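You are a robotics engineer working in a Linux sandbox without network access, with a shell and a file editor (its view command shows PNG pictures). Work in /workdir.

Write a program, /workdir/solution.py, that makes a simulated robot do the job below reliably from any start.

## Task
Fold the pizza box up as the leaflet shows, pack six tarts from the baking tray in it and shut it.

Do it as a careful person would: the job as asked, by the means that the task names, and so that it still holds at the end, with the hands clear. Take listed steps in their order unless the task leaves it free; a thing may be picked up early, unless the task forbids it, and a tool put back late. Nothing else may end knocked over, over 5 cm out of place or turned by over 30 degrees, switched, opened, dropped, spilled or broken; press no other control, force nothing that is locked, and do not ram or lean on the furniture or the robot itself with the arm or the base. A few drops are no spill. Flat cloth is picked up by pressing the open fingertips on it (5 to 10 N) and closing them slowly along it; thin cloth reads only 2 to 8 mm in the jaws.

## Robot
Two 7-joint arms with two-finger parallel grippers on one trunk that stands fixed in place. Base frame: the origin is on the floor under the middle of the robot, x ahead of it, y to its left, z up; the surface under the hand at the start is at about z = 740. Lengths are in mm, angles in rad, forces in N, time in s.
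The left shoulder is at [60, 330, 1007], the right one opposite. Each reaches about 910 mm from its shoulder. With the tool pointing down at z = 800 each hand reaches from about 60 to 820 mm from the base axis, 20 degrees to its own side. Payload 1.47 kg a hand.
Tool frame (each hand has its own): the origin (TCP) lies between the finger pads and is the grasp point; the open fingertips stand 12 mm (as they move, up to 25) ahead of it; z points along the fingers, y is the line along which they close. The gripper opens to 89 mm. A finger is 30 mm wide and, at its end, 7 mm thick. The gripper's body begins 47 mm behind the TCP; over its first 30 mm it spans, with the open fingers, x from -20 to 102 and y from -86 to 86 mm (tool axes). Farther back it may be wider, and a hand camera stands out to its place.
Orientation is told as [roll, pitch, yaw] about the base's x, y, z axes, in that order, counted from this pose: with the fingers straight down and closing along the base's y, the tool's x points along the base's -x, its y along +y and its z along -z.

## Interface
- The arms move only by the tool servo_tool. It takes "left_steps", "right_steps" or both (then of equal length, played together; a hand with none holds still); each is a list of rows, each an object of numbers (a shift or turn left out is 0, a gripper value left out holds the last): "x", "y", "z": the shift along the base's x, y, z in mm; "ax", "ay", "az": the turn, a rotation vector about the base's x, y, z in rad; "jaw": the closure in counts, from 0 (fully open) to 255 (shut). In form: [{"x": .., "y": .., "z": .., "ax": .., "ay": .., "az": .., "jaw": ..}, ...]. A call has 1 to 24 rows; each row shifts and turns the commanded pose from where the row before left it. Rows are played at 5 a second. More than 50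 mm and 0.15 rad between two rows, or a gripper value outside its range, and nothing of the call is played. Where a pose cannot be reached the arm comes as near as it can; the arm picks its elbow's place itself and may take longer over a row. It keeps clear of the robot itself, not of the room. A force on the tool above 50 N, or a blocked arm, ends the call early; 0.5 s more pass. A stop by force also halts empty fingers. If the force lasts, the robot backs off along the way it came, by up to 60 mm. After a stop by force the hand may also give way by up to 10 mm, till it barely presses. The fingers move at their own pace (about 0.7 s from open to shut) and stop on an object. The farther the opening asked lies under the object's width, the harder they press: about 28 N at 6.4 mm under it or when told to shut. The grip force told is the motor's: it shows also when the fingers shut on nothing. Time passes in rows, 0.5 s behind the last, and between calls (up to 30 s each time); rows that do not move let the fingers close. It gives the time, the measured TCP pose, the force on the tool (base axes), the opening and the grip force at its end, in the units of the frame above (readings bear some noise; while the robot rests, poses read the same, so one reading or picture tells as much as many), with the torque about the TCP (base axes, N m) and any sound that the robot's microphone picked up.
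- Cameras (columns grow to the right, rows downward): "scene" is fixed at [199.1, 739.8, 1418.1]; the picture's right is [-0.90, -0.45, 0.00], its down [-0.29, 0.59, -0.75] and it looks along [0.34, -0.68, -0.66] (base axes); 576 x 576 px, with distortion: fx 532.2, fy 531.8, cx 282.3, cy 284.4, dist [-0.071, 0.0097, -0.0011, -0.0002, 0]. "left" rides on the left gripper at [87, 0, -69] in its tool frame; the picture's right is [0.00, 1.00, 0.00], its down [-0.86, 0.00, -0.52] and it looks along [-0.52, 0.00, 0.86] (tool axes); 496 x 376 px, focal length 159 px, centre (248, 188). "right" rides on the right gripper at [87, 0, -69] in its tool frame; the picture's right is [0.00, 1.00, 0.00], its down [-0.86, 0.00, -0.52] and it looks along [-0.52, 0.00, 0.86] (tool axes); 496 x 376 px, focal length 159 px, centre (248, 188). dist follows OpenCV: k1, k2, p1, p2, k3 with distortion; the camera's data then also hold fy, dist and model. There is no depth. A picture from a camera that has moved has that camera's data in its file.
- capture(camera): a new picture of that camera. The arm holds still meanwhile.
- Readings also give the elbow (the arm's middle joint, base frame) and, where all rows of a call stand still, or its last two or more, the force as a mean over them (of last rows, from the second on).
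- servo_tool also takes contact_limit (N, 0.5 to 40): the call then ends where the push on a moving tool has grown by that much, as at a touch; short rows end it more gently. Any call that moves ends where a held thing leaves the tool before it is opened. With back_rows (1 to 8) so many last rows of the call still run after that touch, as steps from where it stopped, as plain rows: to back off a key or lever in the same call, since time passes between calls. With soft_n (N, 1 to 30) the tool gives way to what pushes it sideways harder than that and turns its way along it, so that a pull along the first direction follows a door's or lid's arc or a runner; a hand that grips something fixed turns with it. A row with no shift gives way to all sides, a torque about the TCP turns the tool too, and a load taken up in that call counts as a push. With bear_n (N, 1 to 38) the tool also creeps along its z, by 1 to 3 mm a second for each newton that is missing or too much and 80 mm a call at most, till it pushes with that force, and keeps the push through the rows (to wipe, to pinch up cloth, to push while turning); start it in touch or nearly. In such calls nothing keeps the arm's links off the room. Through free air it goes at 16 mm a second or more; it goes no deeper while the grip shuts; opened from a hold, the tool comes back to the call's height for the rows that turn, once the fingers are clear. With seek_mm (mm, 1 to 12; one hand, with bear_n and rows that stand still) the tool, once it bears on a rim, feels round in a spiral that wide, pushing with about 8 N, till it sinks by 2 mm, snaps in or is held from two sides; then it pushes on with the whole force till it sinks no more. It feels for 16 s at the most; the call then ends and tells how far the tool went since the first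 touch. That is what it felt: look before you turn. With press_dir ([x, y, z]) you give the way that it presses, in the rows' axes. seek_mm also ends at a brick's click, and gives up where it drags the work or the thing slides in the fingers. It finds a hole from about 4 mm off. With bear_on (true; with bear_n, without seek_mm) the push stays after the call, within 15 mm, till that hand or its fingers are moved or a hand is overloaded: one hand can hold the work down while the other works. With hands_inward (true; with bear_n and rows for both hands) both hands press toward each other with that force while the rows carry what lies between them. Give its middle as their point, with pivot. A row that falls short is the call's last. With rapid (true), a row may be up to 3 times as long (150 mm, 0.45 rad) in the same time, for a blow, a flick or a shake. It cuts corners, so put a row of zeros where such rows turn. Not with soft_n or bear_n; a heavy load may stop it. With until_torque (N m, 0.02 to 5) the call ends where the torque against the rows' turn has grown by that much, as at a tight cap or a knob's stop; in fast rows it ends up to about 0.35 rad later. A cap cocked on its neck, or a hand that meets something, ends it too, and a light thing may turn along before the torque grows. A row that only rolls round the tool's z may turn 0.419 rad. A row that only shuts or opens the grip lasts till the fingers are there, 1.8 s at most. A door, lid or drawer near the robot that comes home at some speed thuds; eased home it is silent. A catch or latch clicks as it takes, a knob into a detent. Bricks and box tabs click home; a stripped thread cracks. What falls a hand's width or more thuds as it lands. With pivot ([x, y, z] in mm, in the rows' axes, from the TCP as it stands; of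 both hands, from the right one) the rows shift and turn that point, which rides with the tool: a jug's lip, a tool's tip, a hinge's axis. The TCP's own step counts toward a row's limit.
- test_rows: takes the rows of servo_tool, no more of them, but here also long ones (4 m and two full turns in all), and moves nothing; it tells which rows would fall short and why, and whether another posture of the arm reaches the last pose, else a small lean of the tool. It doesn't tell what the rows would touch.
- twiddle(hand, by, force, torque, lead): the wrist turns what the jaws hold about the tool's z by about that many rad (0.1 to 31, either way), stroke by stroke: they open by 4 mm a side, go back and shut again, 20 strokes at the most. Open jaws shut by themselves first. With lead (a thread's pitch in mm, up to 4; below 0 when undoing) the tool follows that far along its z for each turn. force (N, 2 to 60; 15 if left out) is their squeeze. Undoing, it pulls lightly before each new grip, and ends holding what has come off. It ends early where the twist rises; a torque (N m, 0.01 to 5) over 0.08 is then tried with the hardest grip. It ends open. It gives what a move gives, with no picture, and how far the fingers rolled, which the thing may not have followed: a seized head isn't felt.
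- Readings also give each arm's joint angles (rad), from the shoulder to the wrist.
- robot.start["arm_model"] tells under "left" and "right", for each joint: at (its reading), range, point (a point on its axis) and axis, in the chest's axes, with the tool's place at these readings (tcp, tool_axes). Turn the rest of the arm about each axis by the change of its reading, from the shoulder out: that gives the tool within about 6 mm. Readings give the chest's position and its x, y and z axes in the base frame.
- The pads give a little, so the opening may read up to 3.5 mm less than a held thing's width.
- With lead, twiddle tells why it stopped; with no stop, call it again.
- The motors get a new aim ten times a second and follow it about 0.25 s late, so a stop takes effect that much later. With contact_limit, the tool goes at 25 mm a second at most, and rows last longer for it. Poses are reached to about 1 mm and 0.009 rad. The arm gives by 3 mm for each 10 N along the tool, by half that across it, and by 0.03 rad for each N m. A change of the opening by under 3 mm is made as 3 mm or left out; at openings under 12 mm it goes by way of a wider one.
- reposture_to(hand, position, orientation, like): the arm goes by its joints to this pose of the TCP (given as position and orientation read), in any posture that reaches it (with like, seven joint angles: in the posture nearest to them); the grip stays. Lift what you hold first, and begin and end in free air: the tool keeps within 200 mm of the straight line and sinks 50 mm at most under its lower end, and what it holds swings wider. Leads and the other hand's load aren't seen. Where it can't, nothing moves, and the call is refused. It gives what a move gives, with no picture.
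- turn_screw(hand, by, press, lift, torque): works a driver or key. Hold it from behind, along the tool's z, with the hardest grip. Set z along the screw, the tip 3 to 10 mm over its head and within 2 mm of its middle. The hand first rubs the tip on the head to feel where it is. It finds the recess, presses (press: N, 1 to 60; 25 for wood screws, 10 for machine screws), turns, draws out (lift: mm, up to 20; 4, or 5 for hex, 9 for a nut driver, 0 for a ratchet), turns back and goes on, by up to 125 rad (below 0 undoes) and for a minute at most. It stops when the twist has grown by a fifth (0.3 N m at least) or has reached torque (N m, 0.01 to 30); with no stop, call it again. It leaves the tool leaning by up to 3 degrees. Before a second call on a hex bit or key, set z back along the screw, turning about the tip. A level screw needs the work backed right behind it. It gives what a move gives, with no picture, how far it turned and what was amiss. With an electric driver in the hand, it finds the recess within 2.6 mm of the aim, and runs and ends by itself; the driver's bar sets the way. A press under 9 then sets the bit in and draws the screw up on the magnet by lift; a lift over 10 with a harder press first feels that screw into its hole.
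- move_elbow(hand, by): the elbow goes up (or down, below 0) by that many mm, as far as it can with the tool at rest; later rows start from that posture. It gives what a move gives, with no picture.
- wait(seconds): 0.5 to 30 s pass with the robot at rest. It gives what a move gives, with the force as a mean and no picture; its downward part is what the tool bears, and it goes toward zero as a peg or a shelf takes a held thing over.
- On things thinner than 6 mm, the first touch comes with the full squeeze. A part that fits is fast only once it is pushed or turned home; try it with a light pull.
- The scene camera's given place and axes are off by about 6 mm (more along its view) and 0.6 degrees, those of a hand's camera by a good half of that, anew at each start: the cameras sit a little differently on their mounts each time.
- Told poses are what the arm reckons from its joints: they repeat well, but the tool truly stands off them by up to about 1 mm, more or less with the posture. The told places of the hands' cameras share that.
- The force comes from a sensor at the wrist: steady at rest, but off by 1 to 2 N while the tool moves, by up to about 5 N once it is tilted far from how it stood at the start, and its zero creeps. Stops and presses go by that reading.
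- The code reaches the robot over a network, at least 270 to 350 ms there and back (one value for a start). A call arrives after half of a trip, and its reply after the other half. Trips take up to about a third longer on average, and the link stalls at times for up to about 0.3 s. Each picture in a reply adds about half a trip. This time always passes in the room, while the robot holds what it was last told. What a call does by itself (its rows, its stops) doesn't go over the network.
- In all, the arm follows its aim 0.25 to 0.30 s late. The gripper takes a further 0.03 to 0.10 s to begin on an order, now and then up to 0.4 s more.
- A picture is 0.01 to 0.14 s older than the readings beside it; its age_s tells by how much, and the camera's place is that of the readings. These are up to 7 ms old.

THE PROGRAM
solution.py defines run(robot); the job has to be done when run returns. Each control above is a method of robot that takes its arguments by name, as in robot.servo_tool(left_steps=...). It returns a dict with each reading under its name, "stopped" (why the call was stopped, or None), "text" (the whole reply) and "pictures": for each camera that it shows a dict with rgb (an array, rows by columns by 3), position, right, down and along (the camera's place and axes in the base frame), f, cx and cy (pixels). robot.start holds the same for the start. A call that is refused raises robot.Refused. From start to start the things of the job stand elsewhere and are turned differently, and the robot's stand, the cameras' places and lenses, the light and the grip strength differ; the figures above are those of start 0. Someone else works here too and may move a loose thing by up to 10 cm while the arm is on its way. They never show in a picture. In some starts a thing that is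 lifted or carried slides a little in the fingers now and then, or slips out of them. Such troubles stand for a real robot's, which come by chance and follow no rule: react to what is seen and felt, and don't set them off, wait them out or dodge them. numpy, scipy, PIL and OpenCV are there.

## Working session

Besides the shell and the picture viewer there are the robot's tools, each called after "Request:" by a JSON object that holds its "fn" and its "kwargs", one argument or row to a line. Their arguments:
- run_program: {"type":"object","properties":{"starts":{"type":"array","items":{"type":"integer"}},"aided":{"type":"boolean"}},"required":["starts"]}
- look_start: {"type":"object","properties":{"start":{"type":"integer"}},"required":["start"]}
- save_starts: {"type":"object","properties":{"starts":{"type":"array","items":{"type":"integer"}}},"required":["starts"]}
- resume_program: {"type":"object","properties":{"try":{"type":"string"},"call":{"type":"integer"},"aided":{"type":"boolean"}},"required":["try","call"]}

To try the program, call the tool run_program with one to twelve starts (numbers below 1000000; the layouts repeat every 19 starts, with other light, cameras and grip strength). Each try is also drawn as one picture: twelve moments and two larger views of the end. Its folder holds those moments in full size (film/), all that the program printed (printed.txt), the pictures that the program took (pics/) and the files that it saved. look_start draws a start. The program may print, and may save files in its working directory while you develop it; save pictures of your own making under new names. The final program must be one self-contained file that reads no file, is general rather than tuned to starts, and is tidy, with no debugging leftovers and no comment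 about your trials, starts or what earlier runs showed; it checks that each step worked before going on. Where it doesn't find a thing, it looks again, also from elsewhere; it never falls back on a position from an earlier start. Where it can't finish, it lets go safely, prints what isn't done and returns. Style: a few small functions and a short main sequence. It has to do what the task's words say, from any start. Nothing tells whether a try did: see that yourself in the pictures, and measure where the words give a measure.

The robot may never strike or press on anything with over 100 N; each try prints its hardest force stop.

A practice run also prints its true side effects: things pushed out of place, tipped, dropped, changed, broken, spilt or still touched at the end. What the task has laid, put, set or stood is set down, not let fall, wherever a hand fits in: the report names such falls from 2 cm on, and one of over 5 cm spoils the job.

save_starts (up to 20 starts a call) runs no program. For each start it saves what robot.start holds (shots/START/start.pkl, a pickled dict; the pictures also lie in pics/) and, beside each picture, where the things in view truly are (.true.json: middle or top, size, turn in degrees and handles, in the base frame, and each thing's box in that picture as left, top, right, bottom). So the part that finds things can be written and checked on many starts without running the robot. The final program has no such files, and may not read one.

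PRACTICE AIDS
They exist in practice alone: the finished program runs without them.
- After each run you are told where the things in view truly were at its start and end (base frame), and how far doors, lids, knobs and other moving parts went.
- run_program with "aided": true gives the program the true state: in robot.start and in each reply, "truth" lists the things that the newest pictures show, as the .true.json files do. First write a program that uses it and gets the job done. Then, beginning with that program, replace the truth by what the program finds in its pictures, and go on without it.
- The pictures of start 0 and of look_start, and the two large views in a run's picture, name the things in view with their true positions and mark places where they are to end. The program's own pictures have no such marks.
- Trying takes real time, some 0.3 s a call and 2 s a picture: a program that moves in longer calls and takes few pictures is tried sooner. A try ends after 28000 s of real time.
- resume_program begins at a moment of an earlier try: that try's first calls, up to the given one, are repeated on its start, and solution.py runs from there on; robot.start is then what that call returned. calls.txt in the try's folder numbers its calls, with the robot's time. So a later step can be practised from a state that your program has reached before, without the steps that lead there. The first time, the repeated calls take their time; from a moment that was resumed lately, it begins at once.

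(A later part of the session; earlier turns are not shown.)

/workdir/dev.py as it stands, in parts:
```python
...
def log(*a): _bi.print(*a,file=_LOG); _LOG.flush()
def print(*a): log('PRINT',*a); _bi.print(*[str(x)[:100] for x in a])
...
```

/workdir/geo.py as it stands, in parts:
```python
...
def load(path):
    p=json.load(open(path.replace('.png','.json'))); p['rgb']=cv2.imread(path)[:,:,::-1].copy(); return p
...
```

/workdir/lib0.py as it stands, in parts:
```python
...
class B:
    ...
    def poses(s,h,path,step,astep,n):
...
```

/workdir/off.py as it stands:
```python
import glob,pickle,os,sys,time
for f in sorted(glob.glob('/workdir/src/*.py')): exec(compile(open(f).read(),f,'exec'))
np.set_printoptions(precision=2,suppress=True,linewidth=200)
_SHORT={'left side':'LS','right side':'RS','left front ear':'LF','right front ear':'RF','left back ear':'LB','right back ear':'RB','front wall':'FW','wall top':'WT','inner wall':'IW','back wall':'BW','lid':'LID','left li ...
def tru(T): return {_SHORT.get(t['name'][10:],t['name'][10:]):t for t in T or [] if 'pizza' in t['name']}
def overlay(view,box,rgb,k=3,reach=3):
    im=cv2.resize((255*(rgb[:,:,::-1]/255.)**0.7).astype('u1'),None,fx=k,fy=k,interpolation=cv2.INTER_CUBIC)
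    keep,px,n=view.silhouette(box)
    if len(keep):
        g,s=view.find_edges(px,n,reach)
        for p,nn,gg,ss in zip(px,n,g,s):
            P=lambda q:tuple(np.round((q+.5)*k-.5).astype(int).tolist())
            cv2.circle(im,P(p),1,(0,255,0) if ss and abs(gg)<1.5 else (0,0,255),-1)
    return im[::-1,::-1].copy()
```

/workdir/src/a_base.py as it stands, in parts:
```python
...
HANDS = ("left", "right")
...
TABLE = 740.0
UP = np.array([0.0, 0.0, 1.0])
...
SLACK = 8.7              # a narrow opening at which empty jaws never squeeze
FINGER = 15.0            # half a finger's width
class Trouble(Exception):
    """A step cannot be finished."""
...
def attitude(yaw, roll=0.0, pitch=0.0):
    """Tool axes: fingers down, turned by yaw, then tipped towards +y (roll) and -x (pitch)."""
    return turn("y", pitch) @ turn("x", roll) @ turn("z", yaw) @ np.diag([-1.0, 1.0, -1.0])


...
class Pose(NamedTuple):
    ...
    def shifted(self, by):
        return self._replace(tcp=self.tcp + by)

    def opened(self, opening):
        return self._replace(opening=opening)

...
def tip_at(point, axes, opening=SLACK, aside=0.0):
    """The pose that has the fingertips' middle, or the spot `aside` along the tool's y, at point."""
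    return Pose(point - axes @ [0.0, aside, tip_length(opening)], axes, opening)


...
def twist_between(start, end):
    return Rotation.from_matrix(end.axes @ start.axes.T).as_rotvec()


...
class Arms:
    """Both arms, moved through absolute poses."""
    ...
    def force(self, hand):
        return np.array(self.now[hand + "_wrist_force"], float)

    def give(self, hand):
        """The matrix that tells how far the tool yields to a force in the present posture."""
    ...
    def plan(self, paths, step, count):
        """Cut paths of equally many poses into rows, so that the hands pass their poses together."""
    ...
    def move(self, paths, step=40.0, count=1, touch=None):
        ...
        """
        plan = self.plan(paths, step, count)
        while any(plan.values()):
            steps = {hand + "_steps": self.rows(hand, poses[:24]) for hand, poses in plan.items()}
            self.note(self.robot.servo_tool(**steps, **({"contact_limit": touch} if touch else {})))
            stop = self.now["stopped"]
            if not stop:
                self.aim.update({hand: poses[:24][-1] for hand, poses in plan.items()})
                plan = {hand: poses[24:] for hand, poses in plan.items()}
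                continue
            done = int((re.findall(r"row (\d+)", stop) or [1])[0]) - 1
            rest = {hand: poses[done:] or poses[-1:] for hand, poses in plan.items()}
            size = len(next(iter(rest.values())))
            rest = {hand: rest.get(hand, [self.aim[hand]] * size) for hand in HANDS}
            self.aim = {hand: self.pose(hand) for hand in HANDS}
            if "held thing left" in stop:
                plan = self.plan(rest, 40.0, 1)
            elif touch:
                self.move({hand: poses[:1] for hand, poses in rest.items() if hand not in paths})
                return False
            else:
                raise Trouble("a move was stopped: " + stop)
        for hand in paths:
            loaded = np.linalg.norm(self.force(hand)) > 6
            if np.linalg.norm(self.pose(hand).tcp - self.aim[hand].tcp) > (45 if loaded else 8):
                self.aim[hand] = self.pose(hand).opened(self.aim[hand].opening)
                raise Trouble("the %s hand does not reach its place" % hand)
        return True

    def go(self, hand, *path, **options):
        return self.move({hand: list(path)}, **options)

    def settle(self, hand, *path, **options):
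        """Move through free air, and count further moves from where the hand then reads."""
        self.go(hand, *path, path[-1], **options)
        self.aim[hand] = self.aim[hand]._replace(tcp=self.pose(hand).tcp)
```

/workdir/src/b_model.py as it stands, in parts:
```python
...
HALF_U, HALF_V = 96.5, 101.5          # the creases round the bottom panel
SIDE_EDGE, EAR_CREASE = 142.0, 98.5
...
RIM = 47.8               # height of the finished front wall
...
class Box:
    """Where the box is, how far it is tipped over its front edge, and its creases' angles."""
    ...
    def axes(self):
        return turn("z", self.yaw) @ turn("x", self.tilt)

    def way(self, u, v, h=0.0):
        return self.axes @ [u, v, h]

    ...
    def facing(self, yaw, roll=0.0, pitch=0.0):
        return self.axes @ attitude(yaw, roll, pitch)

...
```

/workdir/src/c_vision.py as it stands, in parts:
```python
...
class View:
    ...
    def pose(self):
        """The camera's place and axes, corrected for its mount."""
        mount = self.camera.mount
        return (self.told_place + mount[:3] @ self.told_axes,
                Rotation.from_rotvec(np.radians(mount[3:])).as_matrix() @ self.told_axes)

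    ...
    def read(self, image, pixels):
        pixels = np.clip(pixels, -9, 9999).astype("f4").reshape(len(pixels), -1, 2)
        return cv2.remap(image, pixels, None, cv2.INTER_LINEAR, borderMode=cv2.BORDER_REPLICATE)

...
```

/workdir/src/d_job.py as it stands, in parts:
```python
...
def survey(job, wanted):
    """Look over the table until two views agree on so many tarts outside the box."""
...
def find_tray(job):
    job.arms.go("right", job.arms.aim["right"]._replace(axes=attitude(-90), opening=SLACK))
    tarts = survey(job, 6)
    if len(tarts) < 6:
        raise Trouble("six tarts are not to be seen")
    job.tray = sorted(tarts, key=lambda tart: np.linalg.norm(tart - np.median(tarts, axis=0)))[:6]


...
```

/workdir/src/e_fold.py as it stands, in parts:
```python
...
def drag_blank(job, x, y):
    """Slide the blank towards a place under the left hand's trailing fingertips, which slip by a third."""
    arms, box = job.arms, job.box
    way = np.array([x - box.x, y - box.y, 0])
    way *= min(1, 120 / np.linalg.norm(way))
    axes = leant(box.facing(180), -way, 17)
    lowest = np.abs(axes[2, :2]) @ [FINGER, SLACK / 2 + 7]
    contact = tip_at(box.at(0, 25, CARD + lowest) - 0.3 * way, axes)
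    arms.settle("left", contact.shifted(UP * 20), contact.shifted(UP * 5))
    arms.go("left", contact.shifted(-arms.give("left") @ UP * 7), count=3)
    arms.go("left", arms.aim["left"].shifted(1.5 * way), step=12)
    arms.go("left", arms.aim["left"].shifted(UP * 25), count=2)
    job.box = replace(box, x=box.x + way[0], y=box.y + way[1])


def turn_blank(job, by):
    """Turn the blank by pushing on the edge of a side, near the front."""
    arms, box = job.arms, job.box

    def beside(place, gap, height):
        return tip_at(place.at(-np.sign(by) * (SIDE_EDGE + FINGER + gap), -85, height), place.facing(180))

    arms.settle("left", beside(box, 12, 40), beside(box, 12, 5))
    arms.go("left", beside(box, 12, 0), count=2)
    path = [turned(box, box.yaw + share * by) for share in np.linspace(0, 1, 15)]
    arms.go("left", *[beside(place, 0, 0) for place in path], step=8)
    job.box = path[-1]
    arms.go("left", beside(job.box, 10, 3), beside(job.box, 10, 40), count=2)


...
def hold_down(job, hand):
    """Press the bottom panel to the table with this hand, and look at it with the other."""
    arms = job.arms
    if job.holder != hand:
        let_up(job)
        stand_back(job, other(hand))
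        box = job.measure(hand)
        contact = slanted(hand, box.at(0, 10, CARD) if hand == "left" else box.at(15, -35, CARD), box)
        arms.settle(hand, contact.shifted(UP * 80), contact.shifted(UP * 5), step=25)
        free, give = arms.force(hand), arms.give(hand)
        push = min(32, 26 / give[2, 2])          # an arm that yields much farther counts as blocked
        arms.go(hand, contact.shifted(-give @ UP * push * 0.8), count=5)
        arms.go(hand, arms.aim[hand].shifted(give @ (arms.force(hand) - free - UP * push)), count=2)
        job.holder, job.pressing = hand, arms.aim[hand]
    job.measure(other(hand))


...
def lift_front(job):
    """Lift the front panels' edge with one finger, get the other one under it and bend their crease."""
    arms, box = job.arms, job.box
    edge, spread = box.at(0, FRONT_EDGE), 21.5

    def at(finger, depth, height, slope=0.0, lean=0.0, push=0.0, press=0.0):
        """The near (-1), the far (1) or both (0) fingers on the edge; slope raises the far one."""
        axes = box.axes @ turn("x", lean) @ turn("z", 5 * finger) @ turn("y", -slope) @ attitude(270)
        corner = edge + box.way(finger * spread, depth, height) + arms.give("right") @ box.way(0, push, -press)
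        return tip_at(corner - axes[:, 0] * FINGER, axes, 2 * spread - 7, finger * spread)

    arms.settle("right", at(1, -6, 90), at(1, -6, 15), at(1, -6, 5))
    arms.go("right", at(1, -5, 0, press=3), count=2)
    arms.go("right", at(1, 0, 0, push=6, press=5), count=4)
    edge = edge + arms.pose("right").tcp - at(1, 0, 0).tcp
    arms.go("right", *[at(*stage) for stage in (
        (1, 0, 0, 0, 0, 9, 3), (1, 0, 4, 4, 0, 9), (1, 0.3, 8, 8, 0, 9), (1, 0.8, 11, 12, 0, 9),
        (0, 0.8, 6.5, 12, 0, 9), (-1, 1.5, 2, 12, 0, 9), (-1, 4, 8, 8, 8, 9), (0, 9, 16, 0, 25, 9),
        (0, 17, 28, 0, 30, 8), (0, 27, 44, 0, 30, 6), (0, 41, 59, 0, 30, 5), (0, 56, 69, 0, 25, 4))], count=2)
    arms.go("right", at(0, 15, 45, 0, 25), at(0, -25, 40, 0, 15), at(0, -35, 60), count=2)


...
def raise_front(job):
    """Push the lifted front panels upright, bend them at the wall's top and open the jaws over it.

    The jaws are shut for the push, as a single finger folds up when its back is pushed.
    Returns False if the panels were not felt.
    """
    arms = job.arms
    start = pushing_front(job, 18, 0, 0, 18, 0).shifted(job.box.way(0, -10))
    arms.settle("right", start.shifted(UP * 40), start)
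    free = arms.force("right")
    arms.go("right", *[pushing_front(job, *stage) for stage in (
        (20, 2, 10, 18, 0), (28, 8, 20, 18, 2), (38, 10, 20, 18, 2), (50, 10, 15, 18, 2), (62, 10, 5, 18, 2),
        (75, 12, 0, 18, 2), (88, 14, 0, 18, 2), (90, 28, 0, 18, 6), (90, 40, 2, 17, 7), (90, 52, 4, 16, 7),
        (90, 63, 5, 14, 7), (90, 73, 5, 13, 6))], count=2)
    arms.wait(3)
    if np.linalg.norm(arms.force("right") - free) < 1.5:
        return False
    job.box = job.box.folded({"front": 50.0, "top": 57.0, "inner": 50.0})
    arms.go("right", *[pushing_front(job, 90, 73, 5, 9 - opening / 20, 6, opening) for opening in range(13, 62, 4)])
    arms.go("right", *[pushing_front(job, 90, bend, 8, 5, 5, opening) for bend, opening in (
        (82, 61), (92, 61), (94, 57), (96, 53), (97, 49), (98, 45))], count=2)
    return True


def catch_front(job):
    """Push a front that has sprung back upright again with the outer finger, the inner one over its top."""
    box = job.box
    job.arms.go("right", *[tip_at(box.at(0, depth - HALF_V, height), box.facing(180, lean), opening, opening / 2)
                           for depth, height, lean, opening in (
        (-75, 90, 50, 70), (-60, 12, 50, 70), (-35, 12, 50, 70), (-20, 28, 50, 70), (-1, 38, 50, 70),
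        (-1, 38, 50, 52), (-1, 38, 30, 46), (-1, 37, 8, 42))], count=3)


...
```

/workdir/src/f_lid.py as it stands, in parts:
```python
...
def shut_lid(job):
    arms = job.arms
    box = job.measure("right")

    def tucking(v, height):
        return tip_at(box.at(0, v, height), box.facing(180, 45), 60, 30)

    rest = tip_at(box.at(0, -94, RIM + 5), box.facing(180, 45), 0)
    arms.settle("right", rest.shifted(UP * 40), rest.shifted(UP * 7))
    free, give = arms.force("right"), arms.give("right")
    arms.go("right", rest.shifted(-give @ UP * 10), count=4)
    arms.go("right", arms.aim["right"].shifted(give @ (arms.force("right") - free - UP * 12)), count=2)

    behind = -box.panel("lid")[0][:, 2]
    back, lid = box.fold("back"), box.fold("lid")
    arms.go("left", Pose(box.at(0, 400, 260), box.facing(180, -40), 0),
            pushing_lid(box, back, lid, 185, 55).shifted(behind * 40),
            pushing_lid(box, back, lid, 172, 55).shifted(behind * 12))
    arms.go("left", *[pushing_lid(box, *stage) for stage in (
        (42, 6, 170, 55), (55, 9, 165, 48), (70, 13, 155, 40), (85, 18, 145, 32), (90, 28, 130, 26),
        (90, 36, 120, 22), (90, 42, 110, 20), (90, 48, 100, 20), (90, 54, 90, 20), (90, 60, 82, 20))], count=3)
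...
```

```bash
cd /workdir && ls runs/079_start7 | grep -v pkl; cat > tmp/g1.py <<'E'
exec(open('/workdir/off.py').read())
for f in ('079_start7/meas060','079_start7/meas092','076_start7/meas054','079_start7/meas053','076_start7/meas045'):
    g=glob.glob('runs/%s.pkl'%f) or sorted(glob.glob('runs/%s*.pkl'%f[:-1]))
    st,hand,cr=pickle.load(open(g[-1],'rb'))
    a=Arms.__new__(Arms); a.now=st['now']; a.model=st['model']
    print(g[-1],hand)
    for h in HANDS: print('  ',h,np.array(a.now[h+'_joint angles']),a.now[h+'_elbow'],a.now[h+'_orientation'],st['aim'][h][0]-a.pose(h).tcp, np.degrees(Rotation.from_matrix(st['aim'][h][1]@a.pose(h).axes.T).as_rotvec()))
E
python3 tmp/g1.py; W=130 ./lg 076 7 | awk '/=== STEP 1/,/^58/'
```

```text
calls.txt
film
film.png
log.txt
pics
printed.txt
solution.py
runs/079_start7/meas068.pkl right
   left [-1.16  0.22  1.02  2.11 -0.23  0.93 -0.23] [136.9, 395.9, 1286.9] [0.002, -0.003, 2.92] [0.09 0.22 0.  ] [ 0.07 -0.19 -0.17]
   right [-0.51  0.5   1.31  2.26  0.51  0.04 -0.02] [218.0, -360.0, 1258.0] [-0.808, 0.288, 3.119] [-0.49 -0.57  1.6 ] [ 0.11 -0.    0.03]
runs/079_start7/meas091.pkl left
   left [-1.04 -0.01  1.01  2.29  0.01  0.86 -0.27] [109.9, 328.0, 1300.0] [0.0, -0.002, 2.92] [ 0.16 -0.26  0.7 ] [-0.03 -0.11 -0.21]
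   right [ 0.03  1.01  0.65  1.85 -1.04 -0.17  0.  ] [328.9, -289.8, 1128.0] [0.03, 0.826, -1.779] [ -5.42  -7.12 -25.32] [-2.02  1.66  0.27]
runs/076_start7/meas052.pkl left
   left [ 0.22  0.   -0.25  2.28 -0.    0.86 -0.25] [113.1, 330.9, 1300.1] [0.0, -0.002, 2.918] [0.9  0.15 0.4 ] [-0.03 -0.11  0.05]
   right [ 0.35  0.79  0.54  1.77  1.55  0.13 -2.25] [276.0, -223.0, 1182.0] [0.021, 0.815, -1.773] [ -5.44  -6.61 -24.34] [-1.48  1.18 -0.31]
runs/079_start7/meas059.pkl left
   left [-1.37 -0.06  1.34  2.29  0.07  0.87 -0.31] [109.1, 315.0, 1300.1] [0.0, -0.002, 2.92] [0.34 0.54 0.2 ] [-0.03 -0.11 -0.19]
   right [-0.02  1.05  0.94  1.99  0.41 -0.28 -0.21] [330.9, -294.0, 1126.1] [-0.808, 0.288, 3.117] [ -5.86  -6.62 -23.9 ] [-15.62 -47.14  49.88]
runs/076_start7/meas045.pkl right
   left [ 0.13  0.13 -0.32  2.11  0.05  0.91 -0.44] [150.1, 335.0, 1291.1] [0.0, -0.002, 2.918] [0.96 0.03 0.1 ] [-0.03 -0.11  0.15]
   right [ 1.11  0.52 -0.4   1.67  0.23  1.   -0.73] [162.1, -173.1, 1238.0] [0.003, 0.0, -1.777] [ 0.07 -0.7  -0.6 ] [ 0.04  0.17 -0.1 ]
=== STEP 1 fold the sides up call 44
45  L 535,416,894 F0,0,0 w8.0    
46  R 447,108,889 F0,0,0 w9.3    
47 cap right    
   MEAS right 509.8,207.3,y-12.8  err 0.8 -0.7 0.2  q0.88
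48  R 512,152,775 F0,0,0 w9.3    
49  R 511,150,770 F0,-2,26 w9.3    
50  R 511,149,770 F-1,-0,30 w9.3    
51  L 498,342,889 F0,0,0 w8.0    
52 cap left    
   MEAS left 509.6,207.5,y-12.7  err 0.6 -0.5 0.3  q0.84
53  L 498,343,890 F0,0,0 w8.0    
54 cap left    
   MEAS left 509.7,207.4,y-12.6  err 0.7 -0.6 0.4 ('side', -1)=0 q0.86
55  L 350,243,769 F0,0,0 w8.0    
56  L 350,243,765 F-3,0,5 w8.0    
57  L 357,241,765 F-10,4,6 w8.0 R 509,150,770 F4,-4,31 w9.0    
58  L 373,237,801 F-14,3,8 w8.0 R 508,151,770 F8,-5,30 w9.9    LS=52
```

```bash
cd /workdir && cat > tmp/g1.py <<'E'
exec(open('/workdir/off.py').read())
for f in sorted(glob.glob('runs/%s/meas*.pkl'%sys.argv[1])):
    st,hand,cr=pickle.load(open(f,'rb')); n=int(f.split('meas')[1][:-4])
    if not int(sys.argv[2])<=n<=int(sys.argv[3]): continue
    a=Arms.__new__(Arms); a.now=st['now']; a.model=st['model']
    print(n,hand,*[(h[0],np.round(a.now[h+'_joint angles'],1).tolist(),int(np.degrees(Rotation.from_matrix(st['aim'][h][1]@a.pose(h).axes.T).magnitude()))) for h in HANDS])
E
python3 tmp/g1.py 079_start7 0 130; sed -n '/^5[3-7] /p' runs/079_start7/calls.txt
```

```text
9 left ('l', [0.4, -0.3, -0.1, 2.2, -0.0, 1.3, -1.2], 0) ('r', [0.9, 0.7, -0.6, 1.0, 0.4, 1.5, 0.4], 0)
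15 left ('l', [0.4, 0.1, -0.2, 2.6, 0.0, 0.1, 0.2], 0) ('r', [0.9, 0.7, -0.6, 1.0, 0.4, 1.5, 0.4], 0)
34 left ('l', [-0.7, -0.4, 0.7, 2.1, 0.3, 1.3, -1.6], 0) ('r', [0.8, 0.6, -0.6, 1.3, 0.3, 1.3, 1.5], 70)
40 left ('l', [-0.6, 0.7, 0.9, 1.9, -0.5, 1.1, 0.3], 0) ('r', [0.8, 0.6, -0.6, 1.3, 0.3, 1.3, 1.5], 70)
52 right ('l', [-1.3, 0.3, 1.1, 2.1, -0.3, 0.9, -0.2], 0) ('r', [1.0, 0.4, -0.3, 1.8, 0.1, 0.9, 0.6], 71)
57 left ('l', [-1.3, 0.3, 1.1, 2.1, -0.3, 0.9, -0.2], 0) ('r', [-0.0, 1.0, 0.9, 2.0, 0.4, -0.3, -0.2], 70)
59 left ('l', [-1.4, -0.1, 1.3, 2.3, 0.1, 0.9, -0.3], 0) ('r', [-0.0, 1.1, 0.9, 2.0, 0.4, -0.3, -0.2], 70)
68 right ('l', [-1.2, 0.2, 1.0, 2.1, -0.2, 0.9, -0.2], 0) ('r', [-0.5, 0.5, 1.3, 2.3, 0.5, 0.0, -0.0], 0)
73 left ('l', [-1.2, 0.2, 1.0, 2.1, -0.2, 0.9, -0.2], 0) ('r', [0.0, 1.0, 0.7, 1.9, -0.7, -0.2, -0.3], 2)
75 left ('l', [-1.1, -0.0, 1.1, 2.3, 0.0, 0.9, -0.3], 0) ('r', [0.0, 1.0, 0.7, 1.9, -0.7, -0.2, -0.3], 2)
84 right ('l', [-1.1, 0.2, 0.9, 2.1, -0.2, 0.9, -0.3], 0) ('r', [-0.6, 0.8, 1.3, 2.2, -0.7, 0.2, -0.3], 0)
89 left ('l', [-1.1, 0.2, 0.9, 2.1, -0.2, 0.9, -0.3], 0) ('r', [0.0, 1.0, 0.7, 1.9, -1.0, -0.2, 0.0], 2)
91 left ('l', [-1.0, -0.0, 1.0, 2.3, 0.0, 0.9, -0.3], 0) ('r', [0.0, 1.0, 0.7, 1.9, -1.0, -0.2, 0.0], 2)
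107 left ('l', [-2.0, 0.5, 2.1, 2.7, -0.6, 0.9, 0.4], 0) ('r', [0.0, 1.0, 0.7, 1.9, -1.0, -0.2, -0.0], 2)
109 left ('l', [-1.6, 0.2, 1.6, 2.3, -0.3, 0.9, -0.0], 0) ('r', [0.0, 1.0, 0.7, 1.9, -1.0, -0.2, -0.0], 2)
125 left ('l', [-0.5, 0.8, 0.9, 1.6, -0.6, 1.1, 0.3], 0) ('r', [0.0, 1.0, 0.7, 1.9, -1.0, -0.2, -0.0], 2)
127 left ('l', [-1.6, 0.2, 1.6, 2.3, -0.2, 0.9, -0.1], 0) ('r', [0.0, 1.0, 0.7, 1.9, -1.0, -0.2, -0.0], 2)
53 102.7 s servo_tool
54 103.0 s capture
55 108.2 s servo_tool
56 110.1 s servo_tool
57 111.4 s servo_tool
```

```bash
cd /workdir && cat > tmp/x2.py <<'E'
def exp(job):
    arms=job.arms; st=_pk.load(open('/workdir/runs/079_start7/meas075.pkl','rb'))[0]
    arms.aim={h:Pose(*p) for h,p in st['aim'].items()}; job.box=box=Box(*st['box']); job.holder='right'
    crease, inward = box.at(-HALF_U, 0), box.way(1, 0); length=SIDE_EDGE-HALF_U
    def at(distance, height, force=np.zeros(3)):
        point = crease - inward * (distance + FINGER) + UP * height
        return tip_at(point + arms.give("left") @ force, job.box.facing(180))
    arms.settle("left", at(length + 6, 90), at(length + 6, 15), at(length + 6, 5))
    def show(): log('   ',arms.pose('left').tcp,arms.aim['left'].tcp,arms.force('left'),np.round(arms.now['left_joint angles'],2).tolist(),arms.now['left_orientation'])
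    show()
    for h in (5,5,4,3,2,1,0,-1,-2,5):
        arms.go('left',at(length+5,h)); show()
    log(np.round(arms.give('left')*100))
STEPS=(('x',exp),('x',exp))
E
./mk "RESUME=('079_start7',1)" "$(cat tmp/x2.py)"
```

```text
(no output)
```

Request:
{"fn": "resume_program", "kwargs": {
  "try": "079_start7",
  "call": 77,
  "aided": true
}}

```text
start 7: the program ran to its end; ended at 161 s after 11 calls; force stops 1, the hardest at 50 N; side effects: pizza box is still touched; picture: runs/080_start7/film.png
truly, at the start (base frame, mm): pizza box middle [576.0, 196.0, 741.0], turned -3.0 degrees; tart middle [712.0, -80.0, 754.0], turned -157.0 degrees; pizza box inside top [576.0, 198.0, 743.0], turned -3.0 degrees; tart middle [628.0, -79.0, 754.0], turned 89.0 degrees; tart middle [796.0, -81.0, 754.0], turned -43.0 degrees; tart middle [711.0, -163.0, 754.0], turned -100.0 degrees; tart middle [795.0, -164.0, 754.0], turned 14.0 degrees; tart middle [627.0, -162.0, 754.0], turned 146.0 degrees; pizza box left side middle [457.0, 203.0, 741.0], turned to 0.0 degrees (shut 90.0, open 0.0); pizza box left front ear middle [449.0, 77.0, 741.0], turned to -0.0 degrees (shut 90.0, open 0.0); pizza box left back ear middle [465.0, 327.0, 741.0], turned to 0.0 degrees (shut 90.0, open 0.0); rinse arm middle [705.0, -310.0, 762.0], turned 0.0 degrees; pizza box inner wall middle [565.0, 21.0, 741.0], turned to 0.0 degrees (shut 90.0, open 0.0); baking tray middle [711.0, -121.0, 744.0], turned 89.0 degrees; wash nozzle middle [595.0, -465.0, 764.0], turned -90.0 degrees; pizza box front wall middle [568.0, 72.0, 741.0], turned to -0.0 degrees (shut 90.0, open 0.0)
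truly, at the end (base frame, mm): pizza box middle [505.0, 209.0, 741.0], turned -13.0 degrees; tart middle [712.0, -80.0, 754.0], turned -157.0 degrees; pizza box inside top [505.0, 210.0, 743.0], turned -13.0 degrees; tart middle [628.0, -79.0, 754.0], turned 89.0 degrees; tart middle [796.0, -81.0, 754.0], turned -43.0 degrees; tart middle [711.0, -163.0, 754.0], turned -100.0 degrees; tart middle [795.0, -164.0, 754.0], turned 14.0 degrees; tart middle [627.0, -162.0, 754.0], turned 146.0 degrees; pizza box left side middle [389.0, 235.0, 742.0], turned to 0.2 degrees (shut 90.0, open 0.0); pizza box front wall middle [478.0, 88.0, 741.0], turned to 0.0 degrees (shut 90.0, open 0.0); pizza box wall top middle [472.0, 62.0, 742.0], turned to 0.0 degrees (shut 90.0, open 0.0); pizza box right side middle [621.0, 182.0, 742.0], turned to 0.1 degrees (shut 90.0, open 0.0); pizza box inner wall middle [466.0, 37.0, 742.0], turned to 0.0 degrees (shut 90.0, open 0.0); pizza box right front ear middle [593.0, 59.0, 742.0], turned to 0.0 degrees (shut 90.0, open 0.0); pizza box left back ear middle [416.0, 356.0, 742.0], turned to 0.2 degrees (shut 90.0, open 0.0); pizza box left front ear middle [361.0, 111.0, 742.0], turned to -0.0 degrees (shut 90.0, open 0.0)
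truly, parts that move: pizza box left side turns from 90 (shut) to 0 (open) degrees: 0 at the start, 0 to 0.2 on the way, 0.2 at the end; pizza box left front ear turns from 90 (shut) to 0 (open) degrees: -0 at the start, -0 to -0 on the way, -0 at the end; pizza box left back ear turns from 90 (shut) to 0 (open) degrees: 0 at the start, 0 to 0.2 on the way, 0.2 at the end; pizza box inner wall turns from 90 (shut) to 0 (open) degrees: 0 at the start, 0 to 0 on the way, 0 at the end; pizza box front wall turns from 90 (shut) to 0 (open) degrees: -0 at the start, -0 to -0 on the way, 0 at the end; pizza box wall top turns from 90 (shut) to 0 (open) degrees: 0 at the start, 0 to 0 on the way, 0 at the end; pizza box right front ear turns from 90 (shut) to 0 (open) degrees: -0 at the start, -0 to -0 on the way, 0 at the end; pizza box back wall turns from 90 (shut) to 0 (open) degrees: -0 at the start, -0 to -0 on the way, 0 at the end
```

```bash
cd /workdir && W=170 ./lg - | grep -v '^[0-9]*  L.*w9.0 *$'
```

```text
/workdir/runs/080_start7
=== STEP 1 x call 51
52  L 345,243,768 F0,0,0 w9.0    T(712,-80,754) T(628,-79,754) T(796,-81,754) T(711,-163,754) T(795,-164,754) T(627,-162,754) box=505,209,741,y-13,t0
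    [345.  243.1 768.9] [345.  243.1 768.9] [ 0.1 -0.2  0.1] [-0.89, -0.3, 1.34, 2.82, 0.66, 0.49, -0.39] [0.0, -0.004, 2.92]
    [347.4 242.9 770.3] [347.2 243.4 769.7] [0.1 0.  0.1] [-0.9, -0.3, 1.33, 2.82, 0.66, 0.49, -0.39] [0.0, -0.002, 2.92]
    [347.2 243.  770.2] [347.2 243.4 769.7] [ 0.1 -0.1  0.2] [-0.9, -0.3, 1.33, 2.82, 0.66, 0.49, -0.39] [0.0, -0.002, 2.92]
    [347.4 243.3 768.8] [347.2 243.4 768.7] [ 0.1 -0.1 -0.1] [-0.91, -0.29, 1.35, 2.82, 0.65, 0.48, -0.39] [0.0, -0.002, 2.92]
    [347.3 243.3 768.8] [347.2 243.4 767.7] [0.  0.  0.1] [-0.91, -0.29, 1.35, 2.82, 0.65, 0.48, -0.39] [0.0, -0.002, 2.92]
    [347.  243.1 766.7] [347.2 243.4 766.7] [ 0.  -0.1  0.1] [-0.93, -0.28, 1.36, 2.82, 0.64, 0.47, -0.38] [0.0, -0.002, 2.92]
    [347.2 243.5 766.1] [347.2 243.4 765.7] [0.  0.  0.1] [-0.94, -0.27, 1.37, 2.82, 0.64, 0.46, -0.38] [0.0, -0.002, 2.92]
    [346.7 243.3 765.2] [347.2 243.4 764.7] [ 0.  -0.3  0.4] [-0.94, -0.27, 1.38, 2.82, 0.64, 0.46, -0.38] [0.0, -0.002, 2.92]
    [347.4 243.5 765. ] [347.2 243.4 763.7] [-2.  -0.1  4.1] [-0.95, -0.27, 1.38, 2.82, 0.63, 0.46, -0.38] [0.0, -0.002, 2.92]
    [347.3 243.5 765. ] [347.2 243.4 762.7] [-3.5  0.7  8.6] [-0.95, -0.27, 1.38, 2.82, 0.63, 0.46, -0.38] [0.0, -0.002, 2.92]
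    [348.  243.3 770.2] [347.2 243.4 769.7] [ 0.1 -0.4  0.2] [-0.9, -0.3, 1.34, 2.82, 0.65, 0.49, -0.39] [0.0, -0.002, 2.92]
[[57. -7. 21.]
 [-7. 55. -6.]
 [21. -6. 30.]]
=== DONE 62 {'box': '505,209,741,y-13,t0'}
```

```bash
cd /workdir && python3 - <<'E'
p='src/a_base.py'; s=open(p).read()
s=s.replace('''                plan = {hand: poses[24:] for hand, poses in plan.items()}
                continue
''','''                plan = {hand: poses[24:] for hand, poses in plan.items()}
                self.check_arrival(plan)
                continue
''')
a=s.index('        for hand in paths:\n            loaded'); b=s.index('    def go(')
s=s[:a]+'''        return True

    def check_arrival(self, hands):
        for hand in hands:
            pose, aim = self.pose(hand), self.aim[hand]
            error = np.linalg.norm(np.r_[pose.tcp - aim.tcp, 100 * twist_between(pose, aim)])
            if error > (48 if np.linalg.norm(self.force(hand)) > 4 else 10):
                self.aim.update({hand: self.pose(hand).opened(self.aim[hand].opening) for hand in hands})
                raise Trouble("the %s hand does not reach its place" % hand)

'''+s[b:]
s=s.rstrip('\n')+'''

    def land(self, hand, contact, press, above=20.0):
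        """Come down on the table or the card so gently that nothing bounces, and press on it."""
        self.settle(hand, contact.shifted(UP * above), contact.shifted(UP * 5), step=25)
        free, sink = self.force(hand), -self.give(hand) @ UP
        self.go(hand, contact.shifted(UP * 2), contact, contact.shifted(sink * min(press, 4)),
                contact.shifted(sink * min(press, 0.8 * press + 1)), count=3)
        if press > 10:
            self.go(hand, self.aim[hand].shifted(self.give(hand) @ (self.force(hand) - free - UP * press)), count=2)
'''
open(p,'w').write(s)

p='src/e_fold.py'; s=open(p).read()
s=s.replace('''    arms.settle("left", contact.shifted(UP * 20), contact.shifted(UP * 5))
    arms.go("left", contact.shifted(-arms.give("left") @ UP * 7), count=3)
''','''    arms.land("left", contact, 7)
''')
s=s.replace('''    arms.settle("left", beside(box, 12, 40), beside(box, 12, 5))
    arms.go("left", beside(box, 12, 0), count=2)
''','''    arms.land("left", beside(box, 12, 0), 0, 40)
''')
s=s.replace('''        arms.settle(hand, contact.shifted(UP * 80), contact.shifted(UP * 5), step=25)
        free, give = arms.force(hand), arms.give(hand)
        push = min(32, 26 / give[2, 2])          # an arm that yields much farther counts as blocked
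        arms.go(hand, contact.shifted(-give @ UP * push * 0.8), count=5)
        arms.go(hand, arms.aim[hand].shifted(give @ (arms.force(hand) - free - UP * push)), count=2)
''','''        arms.go(hand, contact.shifted(UP * 80), step=25)
        arms.land(hand, contact, min(32, 26 / arms.give(hand)[2, 2]))      # yielding farther counts as blocked
''')
s=s.replace('''    arms.settle("left", at(length + 6, 90), at(length + 6, 15), at(length + 6, 5))
    arms.go("left", at(length + 5, 0, -UP * 3), count=2)
''','''    arms.land("left", at(length + 6, 0), 2, 90)
''')
s=s.replace('''    arms.settle("right", at(1, -6, 90), at(1, -6, 15), at(1, -6, 5))
    arms.go("right", at(1, -5, 0, press=3), count=2)
''','''    arms.land("right", at(1, -6, 0), 3, 90)
''')
s=s.replace('''    arms = job.arms
    top = tip_at(job.box.at(0, 6 - HALF_V, RIM), job.box.facing(180), 0)
    arms.settle("right", top.shifted(UP * 25), top.shifted(UP * 5))
    give = arms.give("right")
    arms.go("right", *[top.shifted(-give @ UP * push) for push in (5, 10, 15, 20, 25, 30, 30)], count=3)
''','''    arms = job.arms
    top = tip_at(job.box.at(0, 6 - HALF_V, RIM), job.box.facing(180), 0)
    arms.land("right", top, 5, 25)
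    give = arms.give("right")
    arms.go("right", *[top.shifted(-give @ UP * push) for push in (10, 15, 20, 25, 30, 30)], count=3)
''')
open(p,'w').write(s)

p='src/d_job.py'; s=open(p).read()
s=s.replace('''    job.arms.go("right", job.arms.aim["right"]._replace(axes=attitude(-90), opening=SLACK))
    tarts = survey(job, 6)
''','''    aside = Pose(np.array([430.0, -300.0, TABLE + 260]), attitude(-90), SLACK)
    job.arms.go("right", aside)
    tarts = survey(job, 6)
    job.arms.go("right", aside)
''')
open(p,'w').write(s)

p='src/f_lid.py'; s=open(p).read()
s=s.replace('''    rest = tip_at(box.at(0, -94, RIM + 5), box.facing(180, 45), 0)
    arms.settle("right", rest.shifted(UP * 40), rest.shifted(UP * 7))
    free, give = arms.force("right"), arms.give("right")
    arms.go("right", rest.shifted(-give @ UP * 10), count=4)
    arms.go("right", arms.aim["right"].shifted(give @ (arms.force("right") - free - UP * 12)), count=2)
''','''    arms.land("right", tip_at(box.at(0, -94, RIM + 5), box.facing(180, 45), 0), 12, 40)
''')
open(p,'w').write(s)
E
W=150 ./lg 079 6 | awk '/=== STEP 8/,0'
```

```text
=== STEP 8 shut the lid call 411
412  R 398,105,1010 F0,0,0 w9.2    
413 cap right    
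   MEAS right 440.4,215.2,y-0.6  err 3.4 -0.8 0.4  q0.89
414  R 439,104,816 F0,0,0 w0.0    
415  R 437,102,806 F0,0,7 w0.0    
416  R 437,101,805 F0,0,11 w0.0    
417  L 443,528,860 F-1,0,0 w0.0    
418  L 441,253,880 F0,1,2 w0.0    LID=46 RW=87
419  L 441,255,853 F0,0,1 w0.0    LID=58
420  L 441,294,828 F-1,0,2 w85.6    BW=90
421  L 441,291,821 F0,0,2 w86.0    LID=63
422  R 435,56,821 F-0,0,0 w0.0    LB=90 RB=90
423  L 441,286,807 F0,0,2 w85.6 R 438,86,863 F0,0,0 w60.4    LID=73
424  R 439,142,850 F0,-3,0 w61.2    BW=86 FL=104 LID=78 box=438,217,741,y-1,t0
425  L 441,286,804 F-2,1,3 w86.0 R 439,141,842 F0,-3,0 w60.8    LID=81
426  L 441,285,801 F0,2,5 w86.4 R 439,138,835 F0,-3,0 w61.2    FL=101
427  L 441,285,798 F-1,2,7 w86.8 R 438,137,831 F0,-2,-1 w61.2    FL=98 LID=84
428  R 437,90,850 F0,0,0 w60.4    FL=90
429  L 441,284,796 F-1,1,2 w84.8 STOP row 3 (left): held thing left tool; command   LID=87 box=437,217,741,y-1,t0
430  L 441,284,786 F-1,0,3 w85.2 R 439,92,850 F0,0,0 w60.4    FL=85 LID=94
431 wait    
432  L 440,290,888 F-1,0,0 w84.4    
433  R 438,21,925 F0,0,0 w60.4    LW=88
434  L 401,345,1010 F-1,0,0 w7.6    
435 cap left    
   MEAS left 439.7,218.3,y-0.1  err 2.7 1.3 0.9 lid=91 q0.99
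=== DONE 435 {'box': '437,217,741,y-1,t0', 'LS': 90, 'LB': 90, 'LF': 91, 'RS': 90, 'RB': 90, 'RF': 90, 'IW': 87, 'WT': 92, 'FW': 89, 'BW': 86, 'LID': 
```

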